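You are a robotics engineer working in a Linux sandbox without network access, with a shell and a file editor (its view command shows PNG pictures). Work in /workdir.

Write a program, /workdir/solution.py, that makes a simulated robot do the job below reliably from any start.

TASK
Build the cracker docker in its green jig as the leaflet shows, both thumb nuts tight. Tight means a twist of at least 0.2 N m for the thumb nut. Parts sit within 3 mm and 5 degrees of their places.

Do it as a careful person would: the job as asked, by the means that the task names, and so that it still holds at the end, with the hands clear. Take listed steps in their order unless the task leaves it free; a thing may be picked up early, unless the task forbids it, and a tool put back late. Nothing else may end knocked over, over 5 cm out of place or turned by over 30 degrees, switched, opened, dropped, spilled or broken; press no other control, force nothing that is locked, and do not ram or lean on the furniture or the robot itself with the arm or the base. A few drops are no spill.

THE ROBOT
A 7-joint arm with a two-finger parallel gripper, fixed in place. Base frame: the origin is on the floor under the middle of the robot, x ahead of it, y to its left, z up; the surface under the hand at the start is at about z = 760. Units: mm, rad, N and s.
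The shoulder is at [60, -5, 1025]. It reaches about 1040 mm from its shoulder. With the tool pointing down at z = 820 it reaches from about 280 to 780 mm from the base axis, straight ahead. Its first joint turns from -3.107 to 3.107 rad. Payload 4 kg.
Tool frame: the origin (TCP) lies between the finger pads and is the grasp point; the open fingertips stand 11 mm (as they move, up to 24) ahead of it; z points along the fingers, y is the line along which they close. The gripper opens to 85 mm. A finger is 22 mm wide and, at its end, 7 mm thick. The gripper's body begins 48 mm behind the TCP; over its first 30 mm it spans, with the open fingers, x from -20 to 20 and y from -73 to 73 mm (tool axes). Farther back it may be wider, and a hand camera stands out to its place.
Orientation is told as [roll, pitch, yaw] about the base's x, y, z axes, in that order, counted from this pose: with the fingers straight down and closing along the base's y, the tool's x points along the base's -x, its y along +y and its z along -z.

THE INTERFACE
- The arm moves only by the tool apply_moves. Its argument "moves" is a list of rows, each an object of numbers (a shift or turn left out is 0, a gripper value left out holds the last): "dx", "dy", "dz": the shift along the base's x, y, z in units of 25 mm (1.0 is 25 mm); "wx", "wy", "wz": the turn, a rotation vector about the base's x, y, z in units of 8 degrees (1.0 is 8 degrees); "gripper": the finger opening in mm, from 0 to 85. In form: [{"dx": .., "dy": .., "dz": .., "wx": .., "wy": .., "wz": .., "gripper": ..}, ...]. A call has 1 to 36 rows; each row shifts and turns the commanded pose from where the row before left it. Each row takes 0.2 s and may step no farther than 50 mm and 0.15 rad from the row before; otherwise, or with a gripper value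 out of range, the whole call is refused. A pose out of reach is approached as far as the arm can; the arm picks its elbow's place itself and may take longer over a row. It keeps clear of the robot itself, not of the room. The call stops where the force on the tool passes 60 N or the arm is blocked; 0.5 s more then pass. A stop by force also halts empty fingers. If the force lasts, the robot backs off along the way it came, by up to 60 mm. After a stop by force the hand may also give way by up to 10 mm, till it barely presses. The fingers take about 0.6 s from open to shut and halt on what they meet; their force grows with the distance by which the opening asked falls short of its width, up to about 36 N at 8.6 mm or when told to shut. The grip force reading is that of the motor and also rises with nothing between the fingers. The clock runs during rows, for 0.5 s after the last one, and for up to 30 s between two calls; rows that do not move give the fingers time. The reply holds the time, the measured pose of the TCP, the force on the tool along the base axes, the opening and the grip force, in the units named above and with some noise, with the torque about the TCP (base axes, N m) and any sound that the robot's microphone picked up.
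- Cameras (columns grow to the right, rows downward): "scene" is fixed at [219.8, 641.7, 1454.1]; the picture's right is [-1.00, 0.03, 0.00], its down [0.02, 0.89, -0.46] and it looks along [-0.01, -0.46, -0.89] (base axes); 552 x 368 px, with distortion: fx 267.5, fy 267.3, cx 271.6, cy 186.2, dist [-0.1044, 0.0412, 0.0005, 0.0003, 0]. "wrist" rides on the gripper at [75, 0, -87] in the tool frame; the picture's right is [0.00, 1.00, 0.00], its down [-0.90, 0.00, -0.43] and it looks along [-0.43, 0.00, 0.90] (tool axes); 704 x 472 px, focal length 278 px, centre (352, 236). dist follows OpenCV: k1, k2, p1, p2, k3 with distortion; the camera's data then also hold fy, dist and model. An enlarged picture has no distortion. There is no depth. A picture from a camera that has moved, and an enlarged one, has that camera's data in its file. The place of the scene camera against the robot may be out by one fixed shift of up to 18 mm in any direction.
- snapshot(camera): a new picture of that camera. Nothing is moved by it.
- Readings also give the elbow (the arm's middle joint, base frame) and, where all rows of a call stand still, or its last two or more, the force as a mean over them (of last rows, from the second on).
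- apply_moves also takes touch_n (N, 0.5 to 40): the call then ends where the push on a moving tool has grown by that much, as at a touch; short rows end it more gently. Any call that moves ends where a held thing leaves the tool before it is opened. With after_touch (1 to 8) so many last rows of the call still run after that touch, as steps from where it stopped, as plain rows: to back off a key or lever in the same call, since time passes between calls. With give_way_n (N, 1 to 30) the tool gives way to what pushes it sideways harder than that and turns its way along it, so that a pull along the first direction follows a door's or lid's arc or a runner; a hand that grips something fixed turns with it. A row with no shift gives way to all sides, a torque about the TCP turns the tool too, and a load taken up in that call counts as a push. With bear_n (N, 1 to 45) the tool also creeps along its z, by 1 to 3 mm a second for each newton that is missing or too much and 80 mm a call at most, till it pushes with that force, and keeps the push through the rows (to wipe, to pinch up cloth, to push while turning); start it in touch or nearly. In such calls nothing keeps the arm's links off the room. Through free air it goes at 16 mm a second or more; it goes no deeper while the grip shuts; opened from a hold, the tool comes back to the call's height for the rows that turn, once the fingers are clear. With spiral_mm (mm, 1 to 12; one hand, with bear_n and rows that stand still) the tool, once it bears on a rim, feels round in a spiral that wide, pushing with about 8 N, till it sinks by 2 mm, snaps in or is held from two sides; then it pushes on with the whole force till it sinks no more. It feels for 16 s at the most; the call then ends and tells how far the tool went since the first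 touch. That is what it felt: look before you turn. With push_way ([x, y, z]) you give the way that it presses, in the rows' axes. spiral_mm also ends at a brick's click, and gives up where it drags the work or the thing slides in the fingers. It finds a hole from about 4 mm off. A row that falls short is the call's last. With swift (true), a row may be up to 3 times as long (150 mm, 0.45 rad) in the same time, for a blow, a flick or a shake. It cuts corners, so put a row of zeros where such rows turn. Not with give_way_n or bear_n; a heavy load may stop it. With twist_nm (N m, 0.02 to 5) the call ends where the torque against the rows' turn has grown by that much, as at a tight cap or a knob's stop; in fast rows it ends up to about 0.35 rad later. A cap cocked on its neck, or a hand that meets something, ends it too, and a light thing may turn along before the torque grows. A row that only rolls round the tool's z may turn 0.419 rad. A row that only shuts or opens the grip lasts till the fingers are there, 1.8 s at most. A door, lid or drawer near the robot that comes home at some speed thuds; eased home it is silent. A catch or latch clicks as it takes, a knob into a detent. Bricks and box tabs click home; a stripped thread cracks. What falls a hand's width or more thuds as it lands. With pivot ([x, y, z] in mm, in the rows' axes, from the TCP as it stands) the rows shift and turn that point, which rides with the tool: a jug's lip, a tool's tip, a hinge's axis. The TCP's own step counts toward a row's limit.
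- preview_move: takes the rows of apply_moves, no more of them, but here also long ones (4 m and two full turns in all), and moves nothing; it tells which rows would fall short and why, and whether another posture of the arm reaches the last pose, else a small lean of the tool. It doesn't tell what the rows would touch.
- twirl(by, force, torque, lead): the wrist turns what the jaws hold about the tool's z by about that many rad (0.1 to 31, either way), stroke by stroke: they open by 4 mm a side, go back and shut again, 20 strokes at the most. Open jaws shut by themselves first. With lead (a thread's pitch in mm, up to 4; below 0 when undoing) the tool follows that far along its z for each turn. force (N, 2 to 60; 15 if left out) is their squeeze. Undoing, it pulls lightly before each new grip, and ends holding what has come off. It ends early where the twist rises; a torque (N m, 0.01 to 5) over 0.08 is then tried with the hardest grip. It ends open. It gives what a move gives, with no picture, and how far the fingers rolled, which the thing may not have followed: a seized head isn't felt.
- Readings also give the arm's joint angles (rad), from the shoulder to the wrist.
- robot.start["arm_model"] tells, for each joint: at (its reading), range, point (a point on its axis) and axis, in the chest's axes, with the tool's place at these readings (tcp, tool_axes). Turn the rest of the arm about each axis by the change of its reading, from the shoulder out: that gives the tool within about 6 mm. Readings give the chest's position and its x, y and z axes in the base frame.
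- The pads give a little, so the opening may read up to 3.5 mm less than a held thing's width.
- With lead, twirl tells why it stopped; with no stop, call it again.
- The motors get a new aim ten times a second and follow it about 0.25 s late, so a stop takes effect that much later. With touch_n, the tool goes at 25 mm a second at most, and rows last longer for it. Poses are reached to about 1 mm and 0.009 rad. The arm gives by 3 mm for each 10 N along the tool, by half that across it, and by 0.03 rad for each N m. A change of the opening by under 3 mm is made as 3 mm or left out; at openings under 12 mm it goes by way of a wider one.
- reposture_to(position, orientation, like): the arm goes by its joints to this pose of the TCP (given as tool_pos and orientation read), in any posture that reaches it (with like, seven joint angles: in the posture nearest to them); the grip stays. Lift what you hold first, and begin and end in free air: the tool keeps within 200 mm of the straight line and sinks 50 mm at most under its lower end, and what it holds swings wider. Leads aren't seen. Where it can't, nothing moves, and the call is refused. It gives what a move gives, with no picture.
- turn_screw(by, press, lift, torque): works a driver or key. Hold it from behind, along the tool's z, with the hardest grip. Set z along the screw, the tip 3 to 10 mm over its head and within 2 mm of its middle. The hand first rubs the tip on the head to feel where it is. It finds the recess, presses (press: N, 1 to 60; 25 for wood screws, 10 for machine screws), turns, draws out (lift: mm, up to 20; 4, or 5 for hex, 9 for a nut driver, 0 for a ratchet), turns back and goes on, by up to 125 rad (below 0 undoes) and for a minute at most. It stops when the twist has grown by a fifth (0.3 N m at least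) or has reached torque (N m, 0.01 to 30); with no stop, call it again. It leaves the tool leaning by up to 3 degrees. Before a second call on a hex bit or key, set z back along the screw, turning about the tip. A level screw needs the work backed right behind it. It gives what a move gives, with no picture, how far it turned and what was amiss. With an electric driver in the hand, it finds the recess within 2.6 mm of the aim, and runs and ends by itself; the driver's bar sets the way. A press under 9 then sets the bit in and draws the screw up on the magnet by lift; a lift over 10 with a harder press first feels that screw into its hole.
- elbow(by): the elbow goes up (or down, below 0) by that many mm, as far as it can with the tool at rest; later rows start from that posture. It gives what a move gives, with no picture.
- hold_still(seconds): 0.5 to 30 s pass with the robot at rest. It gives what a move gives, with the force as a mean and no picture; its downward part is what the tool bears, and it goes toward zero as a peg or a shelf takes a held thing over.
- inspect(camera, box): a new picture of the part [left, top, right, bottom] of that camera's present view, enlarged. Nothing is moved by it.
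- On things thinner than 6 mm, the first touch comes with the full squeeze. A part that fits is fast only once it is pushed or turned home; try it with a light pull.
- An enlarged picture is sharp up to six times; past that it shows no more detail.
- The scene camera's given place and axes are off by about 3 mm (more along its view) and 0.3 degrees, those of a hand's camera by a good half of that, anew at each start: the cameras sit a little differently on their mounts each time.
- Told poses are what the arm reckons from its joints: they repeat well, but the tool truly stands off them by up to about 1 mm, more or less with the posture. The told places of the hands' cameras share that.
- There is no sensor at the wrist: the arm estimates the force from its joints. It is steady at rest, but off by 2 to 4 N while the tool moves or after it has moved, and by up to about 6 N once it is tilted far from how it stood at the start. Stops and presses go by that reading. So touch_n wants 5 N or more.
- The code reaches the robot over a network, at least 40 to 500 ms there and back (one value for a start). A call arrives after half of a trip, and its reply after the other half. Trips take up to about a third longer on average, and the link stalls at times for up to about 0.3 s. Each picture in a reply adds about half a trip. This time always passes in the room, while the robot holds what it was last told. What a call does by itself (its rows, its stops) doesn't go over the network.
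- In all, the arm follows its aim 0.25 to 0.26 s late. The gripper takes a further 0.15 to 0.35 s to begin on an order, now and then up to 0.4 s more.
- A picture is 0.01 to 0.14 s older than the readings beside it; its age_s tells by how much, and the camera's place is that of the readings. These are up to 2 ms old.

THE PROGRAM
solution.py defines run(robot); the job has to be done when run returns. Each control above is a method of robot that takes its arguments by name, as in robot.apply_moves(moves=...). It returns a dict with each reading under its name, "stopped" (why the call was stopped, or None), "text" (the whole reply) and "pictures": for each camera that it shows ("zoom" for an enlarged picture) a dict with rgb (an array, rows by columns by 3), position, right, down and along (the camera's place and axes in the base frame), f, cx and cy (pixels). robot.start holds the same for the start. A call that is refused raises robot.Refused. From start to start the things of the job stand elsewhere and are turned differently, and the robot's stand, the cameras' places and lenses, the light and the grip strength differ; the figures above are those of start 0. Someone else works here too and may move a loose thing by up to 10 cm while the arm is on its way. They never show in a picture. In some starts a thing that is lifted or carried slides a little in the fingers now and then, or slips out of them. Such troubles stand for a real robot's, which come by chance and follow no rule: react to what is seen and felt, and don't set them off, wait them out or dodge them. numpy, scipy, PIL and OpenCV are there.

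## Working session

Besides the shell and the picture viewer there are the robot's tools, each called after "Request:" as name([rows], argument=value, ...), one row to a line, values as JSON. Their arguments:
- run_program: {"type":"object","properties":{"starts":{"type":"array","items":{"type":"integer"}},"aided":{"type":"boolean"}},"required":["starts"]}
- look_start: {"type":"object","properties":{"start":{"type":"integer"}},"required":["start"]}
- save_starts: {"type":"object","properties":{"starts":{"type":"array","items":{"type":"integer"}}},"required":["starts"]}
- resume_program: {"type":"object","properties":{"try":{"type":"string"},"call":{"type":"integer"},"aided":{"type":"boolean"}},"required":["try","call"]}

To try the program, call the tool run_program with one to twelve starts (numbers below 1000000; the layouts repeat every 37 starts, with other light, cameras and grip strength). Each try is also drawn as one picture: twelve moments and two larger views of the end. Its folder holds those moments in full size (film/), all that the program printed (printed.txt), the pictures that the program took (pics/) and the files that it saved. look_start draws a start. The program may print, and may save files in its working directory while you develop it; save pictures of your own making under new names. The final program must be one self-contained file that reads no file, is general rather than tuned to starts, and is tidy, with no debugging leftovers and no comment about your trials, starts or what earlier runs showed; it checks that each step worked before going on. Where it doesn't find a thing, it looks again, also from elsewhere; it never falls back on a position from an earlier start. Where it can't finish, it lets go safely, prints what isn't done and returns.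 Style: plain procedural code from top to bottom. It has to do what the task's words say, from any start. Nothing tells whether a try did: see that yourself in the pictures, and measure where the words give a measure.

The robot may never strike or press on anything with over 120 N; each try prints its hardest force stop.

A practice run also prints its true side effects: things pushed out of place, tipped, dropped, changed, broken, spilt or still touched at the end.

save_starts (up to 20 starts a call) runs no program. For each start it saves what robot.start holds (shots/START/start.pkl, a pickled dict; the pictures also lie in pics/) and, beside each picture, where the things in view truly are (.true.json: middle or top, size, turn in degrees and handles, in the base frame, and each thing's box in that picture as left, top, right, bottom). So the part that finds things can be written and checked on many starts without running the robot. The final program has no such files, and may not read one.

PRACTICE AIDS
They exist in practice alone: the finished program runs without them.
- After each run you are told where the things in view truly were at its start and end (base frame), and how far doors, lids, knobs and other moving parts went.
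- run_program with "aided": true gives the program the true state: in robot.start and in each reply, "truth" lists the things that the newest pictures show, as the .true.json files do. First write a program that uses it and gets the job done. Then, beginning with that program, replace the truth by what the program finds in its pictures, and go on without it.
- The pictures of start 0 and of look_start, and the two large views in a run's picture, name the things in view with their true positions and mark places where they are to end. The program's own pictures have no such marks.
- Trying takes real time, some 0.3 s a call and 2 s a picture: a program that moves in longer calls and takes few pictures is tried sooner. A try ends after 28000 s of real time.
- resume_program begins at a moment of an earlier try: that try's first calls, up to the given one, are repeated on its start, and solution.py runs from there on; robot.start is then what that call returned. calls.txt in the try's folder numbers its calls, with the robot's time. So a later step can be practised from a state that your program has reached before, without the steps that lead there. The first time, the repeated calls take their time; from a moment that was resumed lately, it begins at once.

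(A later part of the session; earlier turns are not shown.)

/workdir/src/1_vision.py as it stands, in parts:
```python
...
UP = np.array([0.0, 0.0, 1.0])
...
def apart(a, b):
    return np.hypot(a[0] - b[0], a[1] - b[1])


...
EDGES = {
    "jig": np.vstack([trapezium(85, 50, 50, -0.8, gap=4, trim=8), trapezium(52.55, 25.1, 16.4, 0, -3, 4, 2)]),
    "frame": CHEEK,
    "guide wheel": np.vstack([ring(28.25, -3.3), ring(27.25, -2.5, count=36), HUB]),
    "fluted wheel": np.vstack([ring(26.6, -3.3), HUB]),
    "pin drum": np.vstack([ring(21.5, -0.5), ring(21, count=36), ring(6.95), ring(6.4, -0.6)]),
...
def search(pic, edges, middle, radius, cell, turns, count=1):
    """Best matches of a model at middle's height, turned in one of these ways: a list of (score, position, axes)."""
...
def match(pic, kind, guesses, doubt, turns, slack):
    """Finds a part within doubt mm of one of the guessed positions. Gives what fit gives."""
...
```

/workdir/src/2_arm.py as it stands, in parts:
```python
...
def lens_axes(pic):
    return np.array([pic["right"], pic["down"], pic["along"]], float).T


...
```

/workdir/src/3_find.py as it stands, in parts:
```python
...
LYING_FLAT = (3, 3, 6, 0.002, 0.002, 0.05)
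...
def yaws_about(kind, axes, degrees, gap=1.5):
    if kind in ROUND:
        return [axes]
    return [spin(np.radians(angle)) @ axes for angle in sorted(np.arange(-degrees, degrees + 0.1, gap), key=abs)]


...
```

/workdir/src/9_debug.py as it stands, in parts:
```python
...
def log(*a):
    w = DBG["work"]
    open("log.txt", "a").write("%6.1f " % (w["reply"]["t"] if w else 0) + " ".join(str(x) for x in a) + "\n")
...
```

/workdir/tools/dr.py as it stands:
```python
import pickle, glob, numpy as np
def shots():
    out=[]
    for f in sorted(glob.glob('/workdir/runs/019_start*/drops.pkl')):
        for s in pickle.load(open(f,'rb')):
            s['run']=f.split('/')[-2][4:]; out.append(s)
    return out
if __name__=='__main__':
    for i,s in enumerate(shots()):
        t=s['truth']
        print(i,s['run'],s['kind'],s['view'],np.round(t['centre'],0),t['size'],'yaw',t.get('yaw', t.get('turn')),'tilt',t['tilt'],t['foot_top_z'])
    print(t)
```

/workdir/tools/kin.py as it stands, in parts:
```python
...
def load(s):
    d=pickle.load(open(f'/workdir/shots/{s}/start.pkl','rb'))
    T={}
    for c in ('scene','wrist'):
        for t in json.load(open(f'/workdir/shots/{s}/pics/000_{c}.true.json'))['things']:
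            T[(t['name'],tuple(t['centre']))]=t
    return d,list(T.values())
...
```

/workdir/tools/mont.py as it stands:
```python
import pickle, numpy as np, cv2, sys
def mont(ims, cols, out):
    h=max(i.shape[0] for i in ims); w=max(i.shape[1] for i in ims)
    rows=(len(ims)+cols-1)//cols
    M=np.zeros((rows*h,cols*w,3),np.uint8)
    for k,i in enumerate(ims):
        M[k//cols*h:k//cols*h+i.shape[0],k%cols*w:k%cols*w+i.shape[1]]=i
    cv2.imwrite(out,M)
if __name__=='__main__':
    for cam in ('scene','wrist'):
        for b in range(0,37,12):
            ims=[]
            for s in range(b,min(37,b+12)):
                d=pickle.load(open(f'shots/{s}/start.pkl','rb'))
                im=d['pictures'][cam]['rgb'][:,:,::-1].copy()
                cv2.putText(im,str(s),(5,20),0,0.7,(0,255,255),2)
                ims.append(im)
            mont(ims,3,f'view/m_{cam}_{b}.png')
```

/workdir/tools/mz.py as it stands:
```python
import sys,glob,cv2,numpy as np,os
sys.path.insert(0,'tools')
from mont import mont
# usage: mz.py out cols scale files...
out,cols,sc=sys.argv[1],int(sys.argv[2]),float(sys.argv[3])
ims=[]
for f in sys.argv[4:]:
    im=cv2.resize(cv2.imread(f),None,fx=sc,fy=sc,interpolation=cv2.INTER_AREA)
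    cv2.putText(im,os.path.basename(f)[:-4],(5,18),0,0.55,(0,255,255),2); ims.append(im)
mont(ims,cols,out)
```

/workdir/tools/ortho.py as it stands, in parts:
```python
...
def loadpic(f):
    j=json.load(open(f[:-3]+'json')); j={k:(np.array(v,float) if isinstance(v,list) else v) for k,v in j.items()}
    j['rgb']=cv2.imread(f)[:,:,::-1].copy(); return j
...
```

Request:
run_program(starts=[19,20,21,22,23,24,29,31,33,34,35,36], aided=true)

```text
start 19: the program ran to its end; ended at 1152 s after 506 calls; force stops 0; side effects: none; picture: runs/020_start19/film.png
truly, at the start (base frame, mm): docker jig middle [467.0, 382.0, 770.0], turned -45.0 degrees; docker frame middle [653.0, 269.0, 839.0], turned -45.0 degrees; guide wheel middle [100.0, 590.0, 778.0], turned -41.0 degrees; pin drum middle [162.0, 537.0, 774.0], turned -41.0 degrees; fluted wheel middle [224.0, 483.0, 778.0], turned -41.0 degrees; pin drum middle [286.0, 430.0, 774.0], turned -41.0 degrees; fluted wheel middle [230.0, 615.0, 778.0], turned -41.0 degrees; pin drum middle [168.0, 669.0, 774.0], turned -41.0 degrees; fluted wheel middle [578.0, 224.0, 778.0], turned -45.0 degrees; pin drum middle [292.0, 562.0, 774.0], turned -41.0 degrees; guide wheel middle [354.0, 508.0, 778.0], turned -41.0 degrees; spacer sleeve middle [514.0, 175.0, 789.0], turned -45.0 degrees; spacer sleeve middle [560.0, 129.0, 789.0], turned -45.0 degrees; docker handle middle [682.0, 120.0, 779.0], turned -45.0 degrees; cheek plate middle [766.0, 156.0, 776.0], turned -45.0 degrees; thumb nut middle [613.0, 76.0, 771.0], turned -45.0 degrees
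truly, at the end (base frame, mm): docker jig middle [467.0, 382.0, 770.0], turned -45.0 degrees; docker frame middle [465.0, 384.0, 849.0], turned -45.0 degrees; guide wheel middle [445.0, 402.0, 904.0], turned -99.0 degrees; pin drum middle [445.0, 402.0, 859.0], turned 155.0 degrees; fluted wheel middle [446.0, 402.0, 844.0], turned -117.0 degrees; pin drum middle [445.0, 403.0, 889.0], turned -109.0 degrees; fluted wheel middle [446.0, 402.0, 874.0], turned 83.0 degrees; pin drum middle [445.0, 402.0, 800.0], turned -153.0 degrees; fluted wheel middle [446.0, 402.0, 814.0], turned -154.0 degrees; pin drum middle [445.0, 402.0, 829.0], turned 169.0 degrees; guide wheel middle [446.0, 403.0, 785.0], turned -108.0 degrees; spacer sleeve middle [488.0, 360.0, 805.0], turned -126.0 degrees; spacer sleeve middle [545.0, 103.0, 781.0], turned -38.0 degrees; docker handle middle [525.0, 323.0, 843.0], turned -45.0 degrees; cheek plate middle [766.0, 156.0, 776.0], turned -45.0 degrees; thumb nut middle [613.0, 76.0, 771.0], turned -45.0 degrees
Not finished: the sleeve can't be put in its place. Parts not fitted: ['sleeve', 'cheek plate', 'thumb nut', 'thumb nut']

start 20: the program ran to its end; ended at 1298 s after 639 calls; force stops 0; side effects: none; picture: runs/020_start20/film.png
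truly, at the start (base frame, mm): docker jig middle [348.0, 364.0, 770.0], turned -156.0 degrees; docker frame middle [595.0, 256.0, 839.0], turned -42.0 degrees; guide wheel middle [11.0, 638.0, 778.0], turned -44.0 degrees; pin drum middle [70.0, 581.0, 774.0], turned -44.0 degrees; fluted wheel middle [129.0, 524.0, 778.0], turned -44.0 degrees; pin drum middle [188.0, 467.0, 774.0], turned -44.0 degrees; fluted wheel middle [142.0, 656.0, 778.0], turned -44.0 degrees; pin drum middle [83.0, 713.0, 774.0], turned -44.0 degrees; fluted wheel middle [521.0, 208.0, 778.0], turned -42.0 degrees; pin drum middle [201.0, 599.0, 774.0], turned -44.0 degrees; guide wheel middle [260.0, 542.0, 778.0], turned -44.0 degrees; spacer sleeve middle [460.0, 155.0, 789.0], turned -42.0 degrees; spacer sleeve middle [508.0, 112.0, 789.0], turned -42.0 degrees; docker handle middle [631.0, 108.0, 779.0], turned -42.0 degrees; cheek plate middle [713.0, 149.0, 776.0], turned -42.0 degrees; thumb nut middle [564.0, 61.0, 771.0], turned -42.0 degrees
truly, at the end (base frame, mm): docker jig middle [348.0, 364.0, 770.0], turned -156.0 degrees; docker frame middle [350.0, 365.0, 849.0], turned -156.0 degrees; guide wheel middle [375.0, 376.0, 785.0], turned -17.0 degrees; pin drum middle [375.0, 375.0, 859.0], turned 0.0 degrees; fluted wheel middle [375.0, 376.0, 844.0], turned 77.0 degrees; pin drum middle [375.0, 375.0, 889.0], turned 6.0 degrees; fluted wheel middle [375.0, 376.0, 814.0], turned 20.0 degrees; pin drum middle [375.0, 376.0, 800.0], turned 55.0 degrees; fluted wheel middle [374.0, 375.0, 874.0], turned -17.0 degrees; pin drum middle [375.0, 375.0, 829.0], turned 84.0 degrees; guide wheel middle [375.0, 375.0, 904.0], turned 12.0 degrees; spacer sleeve middle [320.0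, 351.0, 805.0], turned -52.0 degrees; spacer sleeve middle [320.0, 351.0, 886.0], turned 107.0 degrees; docker handle middle [271.0, 330.0, 843.0], turned -156.0 degrees; cheek plate middle [349.0, 364.0, 914.0], turned -156.0 degrees; thumb nut middle [320.0, 351.0, 931.0], turned 160.0 degrees
The docker is built and both thumb nuts are tight.

start 21: the program ran to its end; ended at 621 s after 357 calls; force stops 0; side effects: none; picture: runs/020_start21/film.png
truly, at the start (base frame, mm): docker jig middle [325.0, 453.0, 770.0], turned -45.0 degrees; docker frame middle [503.0, 352.0, 839.0], turned -46.0 degrees; guide wheel middle [-51.0, 698.0, 778.0], turned -44.0 degrees; pin drum middle [8.0, 641.0, 774.0], turned -44.0 degrees; fluted wheel middle [67.0, 584.0, 778.0], turned -44.0 degrees; pin drum middle [126.0, 527.0, 774.0], turned -44.0 degrees; fluted wheel middle [81.0, 716.0, 778.0], turned -44.0 degrees; pin drum middle [22.0, 773.0, 774.0], turned -44.0 degrees; fluted wheel middle [427.0, 309.0, 778.0], turned -46.0 degrees; pin drum middle [140.0, 659.0, 774.0], turned -44.0 degrees; guide wheel middle [199.0, 602.0, 778.0], turned -44.0 degrees; spacer sleeve middle [362.0, 260.0, 789.0], turned -46.0 degrees; spacer sleeve middle [407.0, 213.0, 789.0], turned -46.0 degrees; docker handle middle [529.0, 202.0, 779.0], turned -46.0 degrees; cheek plate middle [614.0, 237.0, 776.0], turned -46.0 degrees; thumb nut middle [459.0, 160.0, 771.0], turned -46.0 degrees
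truly, at the end (base frame, mm): docker jig middle [325.0, 453.0, 770.0], turned -45.0 degrees; docker frame middle [323.0, 454.0, 849.0], turned -45.0 degrees; guide wheel middle [10.0, 640.0, 769.0], turned 14.0 degrees; pin drum middle [304.0, 473.0, 829.0], turned 136.0 degrees; fluted wheel middle [304.0, 473.0, 844.0], turned 141.0 degrees; pin drum middle [304.0, 473.0, 859.0], turned 148.0 degrees; fluted wheel middle [304.0, 473.0, 814.0], turned -156.0 degrees; pin drum middle [304.0, 473.0, 800.0], turned 176.0 degrees; fluted wheel middle [304.0, 473.0, 874.0], turned -152.0 degrees; pin drum middle [304.0, 473.0, 889.0], turned -80.0 degrees; guide wheel middle [304.0, 473.0, 785.0], turned -123.0 degrees; spacer sleeve middle [362.0, 260.0, 789.0], turned -46.0 degrees; spacer sleeve middle [407.0, 213.0, 789.0], turned -46.0 degrees; docker handle middle [529.0, 202.0, 779.0], turned -46.0 degrees; cheek plate middle [614.0, 237.0, 776.0], turned -46.0 degrees; thumb nut middle [459.0, 160.0, 771.0], turned -46.0 degrees
Not finished: the guide wheel can't be put in its place. Parts not fitted: ['guide wheel', 'sleeve', 'handle', 'sleeve', 'cheek plate', 'thumb nut', 'thumb nut']

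start 22: the program ran to its end; ended at 1304 s after 636 calls; force stops 0; side effects: none; picture: runs/020_start22/film.png
truly, at the start (base frame, mm): docker jig middle [360.0, 417.0, 770.0], turned -45.0 degrees; docker frame middle [553.0, 308.0, 839.0], turned -46.0 degrees; guide wheel middle [-7.0, 639.0, 778.0], turned -47.0 degrees; pin drum middle [50.0, 580.0, 774.0], turned -47.0 degrees; fluted wheel middle [106.0, 520.0, 778.0], turned -47.0 degrees; pin drum middle [162.0, 460.0, 774.0], turned -47.0 degrees; fluted wheel middle [125.0, 651.0, 778.0], turned -47.0 degrees; pin drum middle [69.0, 711.0, 774.0], turned -47.0 degrees; fluted wheel middle [476.0, 265.0, 778.0], turned -46.0 degrees; pin drum middle [181.0, 591.0, 774.0], turned -47.0 degrees; guide wheel middle [238.0, 531.0, 778.0], turned -47.0 degrees; spacer sleeve middle [412.0, 217.0, 789.0], turned -46.0 degrees; spacer sleeve middle [457.0, 170.0, 789.0], turned -46.0 degrees; docker handle middle [579.0, 159.0, 779.0], turned -46.0 degrees; cheek plate middle [664.0, 193.0, 776.0], turned -46.0 degrees; thumb nut middle [509.0, 116.0, 771.0], turned -46.0 degrees
truly, at the end (base frame, mm): docker jig middle [360.0, 417.0, 770.0], turned -45.0 degrees; docker frame middle [358.0, 420.0, 849.0], turned -45.0 degrees; guide wheel middle [339.0, 439.0, 904.0], turned -139.0 degrees; pin drum middle [338.0, 439.0, 859.0], turned -144.0 degrees; fluted wheel middle [338.0, 439.0, 844.0], turned -137.0 degrees; pin drum middle [338.0, 439.0, 889.0], turned 144.0 degrees; fluted wheel middle [338.0, 439.0, 814.0], turned -137.0 degrees; pin drum middle [338.0, 439.0, 800.0], turned -158.0 degrees; fluted wheel middle [338.0, 439.0, 874.0], turned -48.0 degrees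; pin drum middle [339.0, 438.0, 829.0], turned -123.0 degrees; guide wheel middle [338.0, 439.0, 785.0], turned -118.0 degrees; spacer sleeve middle [381.0, 396.0, 886.0], turned 139.0 degrees; spacer sleeve middle [380.0, 396.0, 805.0], turned 57.0 degrees; docker handle middle [418.0, 358.0, 843.0], turned -45.0 degrees; cheek plate middle [357.0, 419.0, 914.0], turned -45.0 degrees; thumb nut middle [339.0, 439.0, 931.0], turned -150.0 degrees
The docker is built and both thumb nuts are tight.

start 23: the program ran to its end; ended at 1366 s after 725 calls; force stops 0; side effects: none; picture: runs/020_start23/film.png
truly, at the start (base frame, mm): docker jig middle [419.0, 313.0, 770.0], turned 168.0 degrees; docker frame middle [618.0, 233.0, 839.0], turned -45.0 degrees; guide wheel middle [71.0, 543.0, 778.0], turned -44.0 degrees; pin drum middle [129.0, 486.0, 774.0], turned -44.0 degrees; fluted wheel middle [188.0, 429.0, 778.0], turned -44.0 degrees; pin drum middle [247.0, 371.0, 774.0], turned -44.0 degrees; fluted wheel middle [202.0, 560.0, 778.0], turned -44.0 degrees; pin drum middle [143.0, 618.0, 774.0], turned -44.0 degrees; fluted wheel middle [542.0, 189.0, 778.0], turned -45.0 degrees; pin drum middle [261.0, 503.0, 774.0], turned -44.0 degrees; guide wheel middle [319.0, 446.0, 778.0], turned -44.0 degrees; spacer sleeve middle [479.0, 139.0, 789.0], turned -45.0 degrees; spacer sleeve middle [525.0, 93.0, 789.0], turned -45.0 degrees; docker handle middle [647.0, 84.0, 779.0], turned -45.0 degrees; cheek plate middle [731.0, 120.0, 776.0], turned -45.0 degrees; thumb nut middle [578.0, 40.0, 771.0], turned -45.0 degrees
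truly, at the end (base frame, mm): docker jig middle [419.0, 313.0, 770.0], turned 168.0 degrees; docker frame middle [423.0, 313.0, 849.0], turned 168.0 degrees; guide wheel middle [449.0, 307.0, 785.0], turned -10.0 degrees; pin drum middle [449.0, 308.0, 829.0], turned 62.0 degrees; fluted wheel middle [449.0, 307.0, 874.0], turned 99.0 degrees; pin drum middle [449.0, 307.0, 889.0], turned 111.0 degrees; fluted wheel middle [449.0, 308.0, 814.0], turned 88.0 degrees; pin drum middle [449.0, 307.0, 859.0], turned -2.0 degrees; fluted wheel middle [449.0, 307.0, 844.0], turned 60.0 degrees; pin drum middle [449.0, 307.0, 800.0], turned -3.0 degrees; guide wheel middle [449.0, 307.0, 904.0], turned 95.0 degrees; spacer sleeve middle [391.0, 320.0, 805.0], turned -84.0 degrees; spacer sleeve middle [390.0, 320.0, 886.0], turned -87.0 degrees; docker handle middle [339.0, 332.0, 843.0], turned 168.0 degrees; cheek plate middle [731.0, 120.0, 776.0], turned -45.0 degrees; thumb nut middle [576.0, 29.0, 771.0], turned -43.0 degrees
Not finished: the cheek plate can't be put in its place. Parts not fitted: ['cheek plate', 'thumb nut', 'thumb nut']

start 24: the program ran to its end; ended at 1321 s after 620 calls; force stops 0; side effects: none; picture: runs/020_start24/film.png
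truly, at the start (base frame, mm): docker jig middle [431.0, 347.0, 770.0], turned -45.0 degrees; docker frame middle [619.0, 235.0, 839.0], turned -44.0 degrees; guide wheel middle [52.0, 572.0, 778.0], turned -37.0 degrees; pin drum middle [118.0, 523.0, 774.0], turned -37.0 degrees; fluted wheel middle [183.0, 473.0, 778.0], turned -37.0 degrees; pin drum middle [248.0, 423.0, 774.0], turned -37.0 degrees; fluted wheel middle [180.0, 605.0, 778.0], turned -37.0 degrees; pin drum middle [115.0, 655.0, 774.0], turned -37.0 degrees; fluted wheel middle [544.0, 188.0, 778.0], turned -44.0 degrees; pin drum middle [246.0, 556.0, 774.0], turned -37.0 degrees; guide wheel middle [311.0, 506.0, 778.0], turned -37.0 degrees; spacer sleeve middle [481.0, 138.0, 789.0], turned -44.0 degrees; spacer sleeve middle [528.0, 93.0, 789.0], turned -44.0 degrees; docker handle middle [651.0, 86.0, 779.0], turned -44.0 degrees; cheek plate middle [734.0, 124.0, 776.0], turned -44.0 degrees; thumb nut middle [582.0, 41.0, 771.0], turned -44.0 degrees
truly, at the end (base frame, mm): docker jig middle [431.0, 347.0, 770.0], turned -45.0 degrees; docker frame middle [429.0, 350.0, 849.0], turned -45.0 degrees; guide wheel middle [410.0, 369.0, 904.0], turned 65.0 degrees; pin drum middle [410.0, 369.0, 859.0], turned -126.0 degrees; fluted wheel middle [410.0, 369.0, 874.0], turned -117.0 degrees; pin drum middle [410.0, 369.0, 889.0], turned 135.0 degrees; fluted wheel middle [410.0, 369.0, 814.0], turned -120.0 degrees; pin drum middle [410.0, 368.0, 800.0], turned -151.0 degrees; fluted wheel middle [410.0, 369.0, 844.0], turned -151.0 degrees; pin drum middle [410.0, 369.0, 829.0], turned -115.0 degrees; guide wheel middle [410.0, 369.0, 785.0], turned -109.0 degrees; spacer sleeve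 middle [453.0, 326.0, 805.0], turned -118.0 degrees; spacer sleeve middle [452.0, 326.0, 886.0], turned -156.0 degrees; docker handle middle [490.0, 289.0, 843.0], turned -45.0 degrees; cheek plate middle [429.0, 350.0, 914.0], turned -45.0 degrees; thumb nut middle [410.0, 369.0, 931.0], turned -17.0 degrees
The docker is built and both thumb nuts are tight.

start 29: the program ran to its end; ended at 786 s after 403 calls; force stops 0; side effects: none; picture: runs/020_start29/film.png
truly, at the start (base frame, mm): docker jig middle [271.0, 359.0, 770.0], turned 34.0 degrees; docker frame middle [464.0, 319.0, 839.0], turned -45.0 degrees; guide wheel middle [-51.0, 617.0, 778.0], turned -45.0 degrees; pin drum middle [7.0, 559.0, 774.0], turned -45.0 degrees; fluted wheel middle [64.0, 501.0, 778.0], turned -45.0 degrees; pin drum middle [122.0, 442.0, 774.0], turned -45.0 degrees; fluted wheel middle [81.0, 632.0, 778.0], turned -45.0 degrees; pin drum middle [23.0, 690.0, 774.0], turned -45.0 degrees; fluted wheel middle [389.0, 275.0, 778.0], turned -45.0 degrees; pin drum middle [138.0, 574.0, 774.0], turned -45.0 degrees; guide wheel middle [196.0, 515.0, 778.0], turned -45.0 degrees; spacer sleeve middle [325.0, 225.0, 789.0], turned -45.0 degrees; spacer sleeve middle [371.0, 179.0, 789.0], turned -45.0 degrees; docker handle middle [494.0, 170.0, 779.0], turned -45.0 degrees; cheek plate middle [578.0, 207.0, 776.0], turned -45.0 degrees; thumb nut middle [424.0, 126.0, 771.0], turned -45.0 degrees
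truly, at the end (base frame, mm): docker jig middle [271.0, 359.0, 770.0], turned 34.0 degrees; docker frame middle [269.0, 358.0, 849.0], turned 35.0 degrees; guide wheel middle [248.0, 342.0, 785.0], turned -117.0 degrees; pin drum middle [248.0, 342.0, 829.0], turned -107.0 degrees; fluted wheel middle [247.0, 342.0, 844.0], turned 84.0 degrees; pin drum middle [247.0, 342.0, 859.0], turned -75.0 degrees; fluted wheel middle [248.0, 342.0, 814.0], turned -99.0 degrees; pin drum middle [17.0, 695.0, 774.0], turned -41.0 degrees; fluted wheel middle [124.0, 442.0, 769.0], turned -71.0 degrees; pin drum middle [248.0, 342.0, 800.0], turned -92.0 degrees; guide wheel middle [196.0, 515.0, 778.0], turned -45.0 degrees; spacer sleeve middle [325.0, 225.0, 789.0], turned -45.0 degrees; spacer sleeve middle [371.0, 179.0, 789.0], turned -45.0 degrees; docker handle middle [494.0, 170.0, 779.0], turned -45.0 degrees; cheek plate middle [578.0, 207.0, 776.0], turned -45.0 degrees; thumb nut middle [424.0, 126.0, 771.0], turned -45.0 degrees
Not finished: the fluted wheel can't be put in its place. Parts not fitted: ['fluted wheel', 'pin drum', 'guide wheel', 'sleeve', 'handle', 'sleeve', 'cheek plate', 'thumb nut', 'thumb nut']

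start 31: the program ran to its end; ended at 1364 s after 532 calls; force stops 0; side effects: none; picture: runs/020_start31/film.png
truly, at the start (base frame, mm): docker jig middle [415.0, 405.0, 770.0], turned -60.0 degrees; docker frame middle [615.0, 314.0, 839.0], turned -47.0 degrees; guide wheel middle [60.0, 667.0, 778.0], turned -43.0 degrees; pin drum middle [119.0, 610.0, 774.0], turned -43.0 degrees; fluted wheel middle [179.0, 554.0, 778.0], turned -43.0 degrees; pin drum middle [239.0, 498.0, 774.0], turned -43.0 degrees; fluted wheel middle [191.0, 686.0, 778.0], turned -43.0 degrees; pin drum middle [131.0, 742.0, 774.0], turned -43.0 degrees; fluted wheel middle [538.0, 272.0, 778.0], turned -47.0 degrees; pin drum middle [250.0, 630.0, 774.0], turned -43.0 degrees; guide wheel middle [310.0, 574.0, 778.0], turned -43.0 degrees; spacer sleeve middle [472.0, 225.0, 789.0], turned -47.0 degrees; spacer sleeve middle [516.0, 177.0, 789.0], turned -47.0 degrees; docker handle middle [638.0, 163.0, 779.0], turned -47.0 degrees; cheek plate middle [724.0, 196.0, 776.0], turned -47.0 degrees; thumb nut middle [567.0, 122.0, 771.0], turned -47.0 degrees
truly, at the end (base frame, mm): docker jig middle [415.0, 405.0, 770.0], turned -60.0 degrees; docker frame middle [413.0, 408.0, 849.0], turned -60.0 degrees; guide wheel middle [399.0, 431.0, 785.0], turned 147.0 degrees; fluted wheel middle [399.0, 431.0, 814.0], turned -140.0 degrees; pin drum middle [399.0, 431.0, 859.0], turned -132.0 degrees; fluted wheel middle [399.0, 431.0, 874.0], turned 101.0 degrees; fluted wheel middle [399.0, 431.0, 844.0], turned 121.0 degrees; guide wheel middle [399.0, 431.0, 904.0], turned -130.0 degrees; spacer sleeve middle [485.0, 172.0, 780.0], turned 160.0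 degrees; docker handle middle [456.0, 334.0, 843.0], turned -60.0 degrees; cheek plate middle [724.0, 196.0, 776.0], turned -47.0 degrees; thumb nut middle [567.0, 122.0, 771.0], turned -47.0 degrees; thumb nut middle [615.0, 71.0, 771.0], turned -47.0 degrees; leaflet middle [811.0, 354.0, 893.0], turned -44.0 degrees; docker tray middle [608.0, 201.0, 769.0], turned -47.0 degrees; dehydrator timer dial middle [924.0, 461.0, 975.0], turned to 0.0 degrees (shut 0.0, open 300.0)
truly, parts that move: dehydrator timer dial turns from 0 (shut) to 300 (open) degrees: 0 at the start, 0 to 0 on the way, 0 at the end
Not finished: the sleeve can't be put in its place. Parts not fitted: ['sleeve', 'cheek plate', 'thumb nut', 'thumb nut']

start 33: the program ran to its end; ended at 1732 s after 759 calls; force stops 0; side effects: none; picture: runs/020_start33/film.png
truly, at the start (base frame, mm): docker jig middle [325.0, 382.0, 770.0], turned -45.0 degrees; docker frame middle [512.0, 269.0, 839.0], turned -45.0 degrees; guide wheel middle [-74.0, 612.0, 778.0], turned -45.0 degrees; pin drum middle [-16.0, 555.0, 774.0], turned -45.0 degrees; fluted wheel middle [42.0, 497.0, 778.0], turned -45.0 degrees; pin drum middle [100.0, 439.0, 774.0], turned -45.0 degrees; fluted wheel middle [57.0, 628.0, 778.0], turned -45.0 degrees; pin drum middle [-1.0, 686.0, 774.0], turned -45.0 degrees; fluted wheel middle [436.0, 224.0, 778.0], turned -45.0 degrees; pin drum middle [115.0, 571.0, 774.0], turned -45.0 degrees; guide wheel middle [173.0, 513.0, 778.0], turned -45.0 degrees; spacer sleeve middle [373.0, 175.0, 789.0], turned -45.0 degrees; spacer sleeve middle [419.0, 129.0, 789.0], turned -45.0 degrees; docker handle middle [541.0, 120.0, 779.0], turned -45.0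 degrees; cheek plate middle [625.0, 156.0, 776.0], turned -45.0 degrees; thumb nut middle [472.0, 76.0, 771.0], turned -45.0 degrees
truly, at the end (base frame, mm): docker jig middle [325.0, 382.0, 770.0], turned -45.0 degrees; docker frame middle [322.0, 384.0, 849.0], turned -45.0 degrees; guide wheel middle [303.0, 403.0, 785.0], turned -154.0 degrees; fluted wheel middle [303.0, 404.0, 814.0], turned -142.0 degrees; fluted wheel middle [303.0, 404.0, 844.0], turned -75.0 degrees; pin drum middle [303.0, 404.0, 800.0], turned -164.0 degrees; fluted wheel middle [303.0, 404.0, 874.0], turned 55.0 degrees; pin drum middle [303.0, 404.0, 829.0], turned -134.0 degrees; guide wheel middle [303.0, 404.0, 904.0], turned 156.0 degrees; spacer sleeve middle [345.0, 361.0, 805.0], turned 66.0 degrees; docker handle middle [383.0, 324.0, 843.0], turned -45.0 degrees; cheek plate middle [322.0, 384.0, 914.0], turned -45.0 degrees; thumb nut middle [303.0, 404.0, 931.0], turned -50.0 degrees; thumb nut middle [499.0, -5.0, 778.0], turned 54.0 degrees; docker tray middle [509.0, 156.0, 769.0], turned -45.0 degrees
Not finished: the thumb nut can't be put in its place. Parts not fitted: ['thumb nut']

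start 34: the program ran to its end; ended at 1954 s after 881 calls; force stops 1, the hardest at 71 N; side effects: none; picture: runs/020_start34/film.png
truly, at the start (base frame, mm): docker jig middle [436.0, 337.0, 770.0], turned 4.0 degrees; docker frame middle [650.0, 272.0, 839.0], turned -46.0 degrees; guide wheel middle [119.0, 613.0, 778.0], turned -50.0 degrees; pin drum middle [172.0, 550.0, 774.0], turned -50.0 degrees; fluted wheel middle [225.0, 488.0, 778.0], turned -50.0 degrees; pin drum middle [278.0, 425.0, 774.0], turned -50.0 degrees; fluted wheel middle [252.0, 617.0, 778.0], turned -50.0 degrees; pin drum middle [199.0, 680.0, 774.0], turned -50.0 degrees; fluted wheel middle [574.0, 228.0, 778.0], turned -46.0 degrees; pin drum middle [305.0, 555.0, 774.0], turned -50.0 degrees; guide wheel middle [358.0, 492.0, 778.0], turned -50.0 degrees; spacer sleeve middle [510.0, 179.0, 789.0], turned -46.0 degrees; spacer sleeve middle [555.0, 133.0, 789.0], turned -46.0 degrees; docker handle middle [677.0, 123.0, 779.0], turned -46.0 degrees; cheek plate middle [762.0, 158.0, 776.0], turned -46.0 degrees; thumb nut middle [608.0, 80.0, 771.0], turned -46.0 degrees
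truly, at the end (base frame, mm): docker jig middle [436.0, 337.0, 770.0], turned 4.0 degrees; docker frame middle [433.0, 337.0, 849.0], turned 4.0 degrees; guide wheel middle [406.0, 335.0, 785.0], turned -175.0 degrees; fluted wheel middle [406.0, 334.0, 844.0], turned -77.0 degrees; fluted wheel middle [406.0, 334.0, 814.0], turned -77.0 degrees; pin drum middle [406.0, 335.0, 800.0], turned -139.0 degrees; fluted wheel middle [406.0, 334.0, 874.0], turned -138.0 degrees; pin drum middle [406.0, 335.0, 829.0], turned -70.0 degrees; guide wheel middle [406.0, 334.0, 904.0], turned -66.0 degrees; spacer sleeve middle [466.0, 339.0, 886.0], turned -139.0 degrees; spacer sleeve middle [465.0, 339.0, 805.0], turned -37.0 degrees; docker handle middle [519.0, 343.0, 843.0], turned 4.0 degrees; cheek plate middle [433.0, 336.0, 914.0], turned 4.0 degrees; thumb nut middle [406.0, 335.0, 931.0], turned -127.0 degrees; thumb nut middle [609.0, 118.0, 771.0], turned 121.0 degrees; docker tray middle [668.0, 146.0, 769.0], turned -46.0 degrees
Not finished: the thumb nut can't be put in its place. Parts not fitted: ['thumb nut']

start 35: the program ran to its end; ended at 116 s after 76 calls; force stops 0; side effects: none; picture: runs/020_start35/film.png
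truly, at the start (base frame, mm): docker jig middle [389.0, 458.0, 770.0], turned 31.0 degrees; docker frame middle [656.0, 336.0, 839.0], turned -45.0 degrees; guide wheel middle [64.0, 716.0, 778.0], turned -46.0 degrees; pin drum middle [121.0, 657.0, 774.0], turned -46.0 degrees; fluted wheel middle [179.0, 598.0, 778.0], turned -46.0 degrees; pin drum middle [236.0, 539.0, 774.0], turned -46.0 degrees; fluted wheel middle [196.0, 730.0, 778.0], turned -46.0 degrees; pin drum middle [139.0, 788.0, 774.0], turned -46.0 degrees; fluted wheel middle [580.0, 292.0, 778.0], turned -45.0 degrees; pin drum middle [253.0, 671.0, 774.0], turned -46.0 degrees; guide wheel middle [310.0, 612.0, 778.0], turned -46.0 degrees; spacer sleeve middle [516.0, 243.0, 789.0], turned -45.0 degrees; spacer sleeve middle [562.0, 197.0, 789.0], turned -45.0 degrees; docker handle middle [684.0, 187.0, 779.0], turned -45.0 degrees; cheek plate middle [768.0, 222.0, 776.0], turned -45.0 degrees; thumb nut middle [615.0, 143.0, 771.0], turned -45.0 degrees
truly, at the end (base frame, mm): docker jig middle [389.0, 458.0, 770.0], turned 31.0 degrees; docker frame middle [656.0, 336.0, 839.0], turned -45.0 degrees; guide wheel middle [64.0, 716.0, 778.0], turned -46.0 degrees; pin drum middle [121.0, 657.0, 774.0], turned -46.0 degrees; fluted wheel middle [179.0, 598.0, 778.0], turned -46.0 degrees; pin drum middle [236.0, 539.0, 774.0], turned -46.0 degrees; fluted wheel middle [196.0, 730.0, 778.0], turned -46.0 degrees; pin drum middle [139.0, 788.0, 774.0], turned -46.0 degrees; fluted wheel middle [580.0, 292.0, 778.0], turned -45.0 degrees; pin drum middle [253.0, 671.0, 774.0], turned -46.0 degrees; guide wheel middle [310.0, 612.0, 778.0], turned -46.0 degrees; spacer sleeve middle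 [516.0, 243.0, 789.0], turned -45.0 degrees; spacer sleeve middle [562.0, 197.0, 789.0], turned -45.0 degrees; docker handle middle [684.0, 187.0, 779.0], turned -45.0 degrees; cheek plate middle [768.0, 222.0, 776.0], turned -45.0 degrees; thumb nut middle [615.0, 143.0, 771.0], turned -45.0 degrees
Not finished: the jig can't be measured. Parts not fitted: ['frame', 'guide wheel', 'pin drum', 'fluted wheel', 'pin drum', 'fluted wheel', 'pin drum', 'fluted wheel', 'pin drum', 'guide wheel', 'sleeve', 'handle', 'sleeve', 'cheek plate', 'thumb nut', 'thumb nut']

start 36: the program ran to its end; ended at 1356 s after 696 calls; force stops 0; side effects: none; picture: runs/020_start36/film.png
truly, at the start (base frame, mm): docker jig middle [308.0, 407.0, 770.0], turned 35.0 degrees; docker frame middle [583.0, 270.0, 839.0], turned -46.0 degrees; guide wheel middle [1.0, 637.0, 778.0], turned -46.0 degrees; pin drum middle [58.0, 578.0, 774.0], turned -46.0 degrees; fluted wheel middle [115.0, 520.0, 778.0], turned -46.0 degrees; pin drum middle [172.0, 461.0, 774.0], turned -46.0 degrees; fluted wheel middle [133.0, 651.0, 778.0], turned -46.0 degrees; pin drum middle [75.0, 710.0, 774.0], turned -46.0 degrees; fluted wheel middle [507.0, 227.0, 778.0], turned -46.0 degrees; pin drum middle [190.0, 592.0, 774.0], turned -46.0 degrees; guide wheel middle [247.0, 533.0, 778.0], turned -46.0 degrees; spacer sleeve middle [443.0, 178.0, 789.0], turned -46.0 degrees; spacer sleeve middle [488.0, 132.0, 789.0], turned -46.0 degrees; docker handle middle [610.0, 120.0, 779.0], turned -46.0 degrees; cheek plate middle [695.0, 155.0, 776.0], turned -46.0 degrees; thumb nut middle [540.0, 78.0, 771.0], turned -46.0 degrees
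truly, at the end (base frame, mm): docker jig middle [308.0, 407.0, 770.0], turned 35.0 degrees; docker frame middle [304.0, 405.0, 849.0], turned 35.0 degrees; guide wheel middle [282.0, 390.0, 904.0], turned 158.0 degrees; pin drum middle [281.0, 390.0, 829.0], turned -144.0 degrees; fluted wheel middle [282.0, 390.0, 874.0], turned -137.0 degrees; pin drum middle [282.0, 390.0, 859.0], turned -29.0 degrees; fluted wheel middle [282.0, 390.0, 814.0], turned -55.0 degrees; pin drum middle [282.0, 390.0, 889.0], turned -174.0 degrees; fluted wheel middle [282.0, 390.0, 844.0], turned -78.0 degrees; pin drum middle [282.0, 390.0, 800.0], turned -48.0 degrees; guide wheel middle [282.0, 390.0, 785.0], turned -37.0 degrees; spacer sleeve middle [332.0, 424.0, 886.0], turned 33.0 degrees; spacer sleeve middle [332.0, 423.0, 805.0], turned -34.0 degrees; docker handle middle [375.0, 454.0, 843.0], turned 35.0 degrees; cheek plate middle [304.0, 405.0, 914.0], turned 35.0 degrees; thumb nut middle [589.0, 80.0, 775.0], turned 34.0 degrees
Not finished: the thumb nut can't be put in its place. Parts not fitted: ['thumb nut']
```

```bash
cd /workdir; cat lg.sh; grep -n "jig\|!\|failed" runs/020_start35/log.txt | cut -c1-190; python tools/mz.py /tmp/a.png 3 0.6 $(grep "calibrate" runs/020_start35/log.txt | grep -v "examine" | awk '{print "runs/020_start35/"$2".jpg"}')
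```

```text
#!/bin/sh
sed -E 's/<(fit_part|run|<module>|_run_cod[a-z]*)//g' /workdir/runs/$1/log.txt | cut -c1-${2:-190}
1:   6.5   m001 examine<scan<survey<run<<module> jig 0.91 [390.1 460.1 776.2] d [ 2.7  0.8 -3.8] rot [ 0.  -0.  -1.4]
38:  47.6   m038 calibrate<run<<module><_run_code<_run_mo jig 0.84 [389.8 455.9 779.3] d [ 1.7 -4.7 -0.7] rot [-0.   0.   0.3]
39:  52.3   m039 calibrate<run<<module><_run_code<_run_mo jig 0.96 [389.3 457.4 775.9] d [ 1.1 -3.2 -4.1] rot [-0.   0.   0.6]
40:  57.0   m040 calibrate<run<<module><_run_code<_run_mo jig 0.74 [389.6 459.6 780.2] d [ 1.4 -1.1  0.2] rot [-0.  -0.   0.5]
41:  65.5   m041 examine<scan<survey<find<calibrate jig 0.91 [390.  460.1 776.5] d [ 1.4 -0.  -3.5] rot [ 0.  -0.  -1.4]
42:  75.2   m042 calibrate<run<<module><_run_code<_run_mo jig 0.85 [389.8 455.9 779.5] d [ 1.6 -4.7 -0.5] rot [-0.   0.   0.3]
43:  80.0   m043 calibrate<run<<module><_run_code<_run_mo jig 0.94 [389.4 457.7 776. ] d [ 1.1 -2.9 -4. ] rot [-0.   0.   0.6]
44:  84.6   m044 calibrate<run<<module><_run_code<_run_mo jig 0.80 [386.7 457.8 780.2] d [-1.6 -2.8  0.2] rot [ 0.  -0.   0.5]
45:  93.3   m045 examine<scan<survey<find<calibrate jig 0.92 [390.  460.4 776.2] d [ 2.4  1.4 -3.8] rot [-0.  -0.  -1.3]
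46: 103.0   m046 calibrate<run<<module><_run_code<_run_mo jig 0.84 [390.  455.9 779.2] d [ 1.9 -5.  -0.8] rot [-0.   0.   0.3]
47: 107.7   m047 calibrate<run<<module><_run_code<_run_mo jig 0.95 [389.5 457.6 775.9] d [ 1.4 -3.3 -4.1] rot [-0.   0.   0.6]
48: 112.4   m048 calibrate<run<<module><_run_code<_run_mo jig 0.81 [386.6 457.5 780.1] d [-1.4 -3.4  0.1] rot [0.  0.  0.4]
```

View /tmp/a.png

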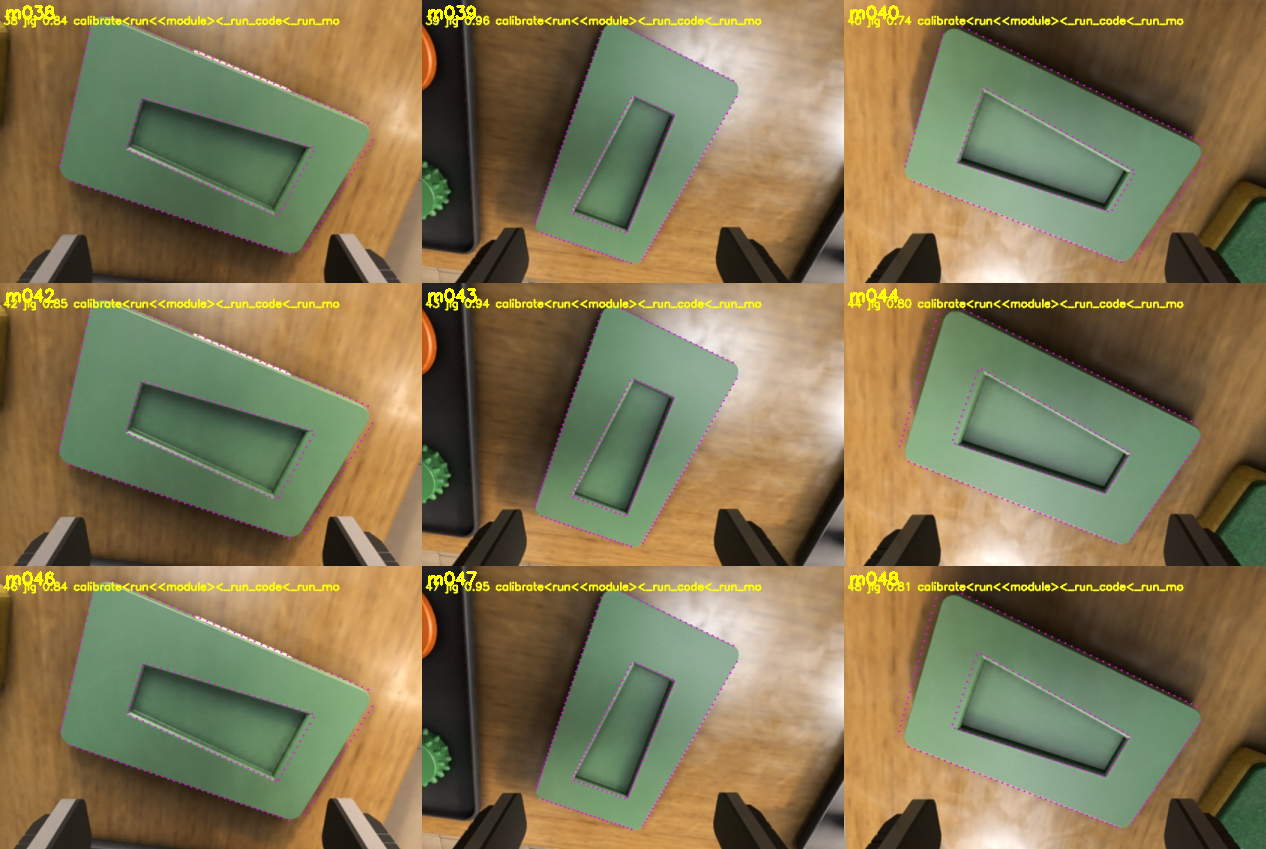

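```bash
cd /workdir && cat > tools/tc.py <<'EOF'
import sys,glob,re,json
exec(open('tools/tf.py').read().split("def tipped")[0])
from ortho import loadpic
LA=np.array([[0,1,0],[-.9,0,-.43],[-.43,0,.9]]).T
for run in sorted(glob.glob('runs/01[78]_start*')+glob.glob('runs/020_start*')):
    L=open(run+'/log.txt').read()
    m=re.findall(r'calibrate\S* jig (0\.\d\d) \[([^\]]*)\] d \[([^\]]*)\]',L); m=[x for x in m if True][:3]
    p=np.array(m[0][1].split(),float); p[2]=780
    fs=[f for f in sorted(glob.glob(run+'/pics/*_zoom.json'))[:90] if abs(json.load(open(f))['position'][2]-977)<3 and apart(json.load(open(f))['position'],p)<85][:3]
    res=[]
    yaw=None
    for zs in ([0],range(-6,7,2)):
        rows,seen,sh=[],[],[]
        for f in fs:
            pic=loadpic(f[:-4]+'png'); R=Rotation.from_matrix(lens_axes(pic)@LA.T).as_matrix()
            if yaw is None: yaw=search(pic,EDGES['jig'],p,8,1.5,yaws_about('jig',np.eye(3),178,2))[0][2]
            s,q,A=match(pic,'jig',[p+z*UP for z in zs],10,yaws_about('jig',yaw,6),LYING_FLAT)
            rows.append(np.c_[np.eye(3)[:,:2],-R]); seen.append(q-780*UP); sh.append(int(s*100))
        a=np.linalg.lstsq(np.vstack(rows),np.concatenate(seen),rcond=None)[0]
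        res.append('%s %s r%.1f'%(sh,a[2:],np.abs(np.vstack(rows)@a-np.concatenate(seen)).max()))
    print(run[5:],' | '.join(res),'spiral',L.count('spiral')+L.count('felt'))
EOF
python tools/tc.py
```

```text
017_start13 [95, 91, 96] [ 0.1 -0.4 -2.4] r0.4 | [94, 92, 97] [ 0.2 -0.4 -2.5] r0.4 spiral 0
017_start14 [95, 96, 96] [-0.   2.6  1.4] r0.2 | [95, 96, 96] [-0.   2.6  1.4] r0.2 spiral 0
017_start16 [94, 96, 94] [ 0.5 -0.4  1.4] r0.4 | [94, 96, 94] [ 0.5 -0.4  1.4] r0.4 spiral 0
017_start2 [94, 96, 94] [2.3 0.9 2.5] r0.3 | [94, 96, 94] [2.3 1.  2.5] r0.4 spiral 0
017_start25 [95, 96, 96] [ 1.3 -1.2  0.2] r0.3 | [95, 96, 96] [ 1.3 -1.2  0.2] r0.3 spiral 0
017_start26 [94, 91, 96] [-2.2  0.7  0.3] r0.2 | [94, 91, 96] [-2.2  0.7  0.3] r0.2 spiral 0
017_start27 [95, 93, 96] [ 0.5 -1.5  1. ] r0.2 | [95, 93, 96] [ 0.5 -1.5  1. ] r0.2 spiral 0
017_start28 [94, 94, 96] [-0.4  0.3 -0.8] r0.2 | [95, 94, 96] [-0.1  0.2 -1. ] r0.3 spiral 0
017_start30 [91, 95, 94] [ 0.1  1.5 -0.7] r0.3 | [92, 95, 95] [ 0.1  1.4 -0.7] r0.3 spiral 0
017_start32 [97, 96, 76] [ 0.2  0.  -2.6] r1.0 | [97, 96, 97] [ 0.7 -0.  -3.2] r0.3 spiral 0
017_start5 [95, 95, 95] [ 0.9 -0.3 -1.3] r0.4 | [95, 95, 95] [ 1.  -0.3 -1.3] r0.3 spiral 0
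017_start9 [95, 95, 95] [-0.1 -0.2  2.1] r0.4 | [95, 95, 95] [-0.1 -0.2  2.2] r0.5 spiral 0
018_start1 [97, 96, 97] [-0.4  0.5  2.8] r0.5 | [97, 97, 97] [-0.2  0.4  2.8] r0.4 spiral 0
018_start10 [92, 94, 96] [-0.5  2.   0.6] r0.3 | [92, 95, 96] [-0.5  2.   0.6] r0.3 spiral 0
018_start11 [93, 94, 93] [-0.2 -1.7 -0. ] r0.4 | [93, 94, 93] [-0.2 -1.7 -0. ] r0.4 spiral 0
018_start12 [94, 93, 95] [ 2.8 -3.   0.2] r0.5 | [94, 93, 95] [ 2.8 -3.   0.2] r0.5 spiral 0
018_start15 [95, 96, 97] [-0.1  2.  -3.7] r0.1 | [95, 96, 97] [ 0.   1.9 -3.9] r0.3 spiral 0
018_start17 [95, 96, 97] [-2.7 -0.2  2.6] r0.6 | [95, 95, 97] [-2.7 -0.2  2.6] r0.6 spiral 0
018_start18 [97, 97, 96] [ 1.1 -2.  -1.4] r0.1 | [97, 97, 96] [ 1.2 -2.  -1.4] r0.2 spiral 0
018_start3 [95, 95, 77] [ 0.3 -2.5 -1.6] r1.6 | [95, 96, 96] [ 1.1 -2.  -2.7] r0.4 spiral 0
018_start4 [96, 96, 93] [-0.8 -0.8 -1.1] r0.4 | [96, 96, 93] [-0.8 -0.8 -1.1] r0.4 spiral 0
018_start6 [96, 96, 96] [-1.3 -0.1 -1.1] r0.3 | [96, 96, 97] [-1.3 -0.1 -1.2] r0.3 spiral 0
018_start7 [95, 97, 95] [-0.6 -0.3 -1.6] r0.6 | [95, 97, 95] [-0.6 -0.3 -1.6] r0.5 spiral 0
018_start8 [97, 96, 97] [ 1.3  0.5 -0.1] r0.3 | [97, 97, 97] [ 1.3  0.5 -0.1] r0.3 spiral 0
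020_start19 [94, 94, 94] [-1.  -0.8 -2.6] r0.1 | [94, 94, 94] [-1.  -0.8 -2.6] r0.1 spiral 0
020_start20 [95, 94, 95] [ 1.4 -0.9 -2.4] r0.2 | [94, 94, 95] [ 1.4 -0.9 -2.4] r0.2 spiral 0
020_start21 [95, 96, 96] [ 0.9 -0.6  1.4] r0.3 | [95, 96, 96] [ 0.9 -0.6  1.4] r0.3 spiral 0
020_start22 [97, 96, 95] [ 1.1 -0.8  1.1] r0.2 | [97, 96, 95] [ 1.1 -0.8  1.1] r0.2 spiral 0Traceback (most recent call last):
  File "/workdir/tools/tc.py", line 19, in <module>
    a=np.linalg.lstsq(np.vstack(rows),np.concatenate(seen),rcond=None)[0]
                      ~~~~~~~~~^^^^^^
    return _nx.concatenate(arrs, 0, dtype=dtype, casting=casting)
           ~~~~~~~~~~~~~~~^^^^^^^^^^^^^^^^^^^^^^^^^^^^^^^^^^^^^^^
ValueError: need at least one array to concatenate
```

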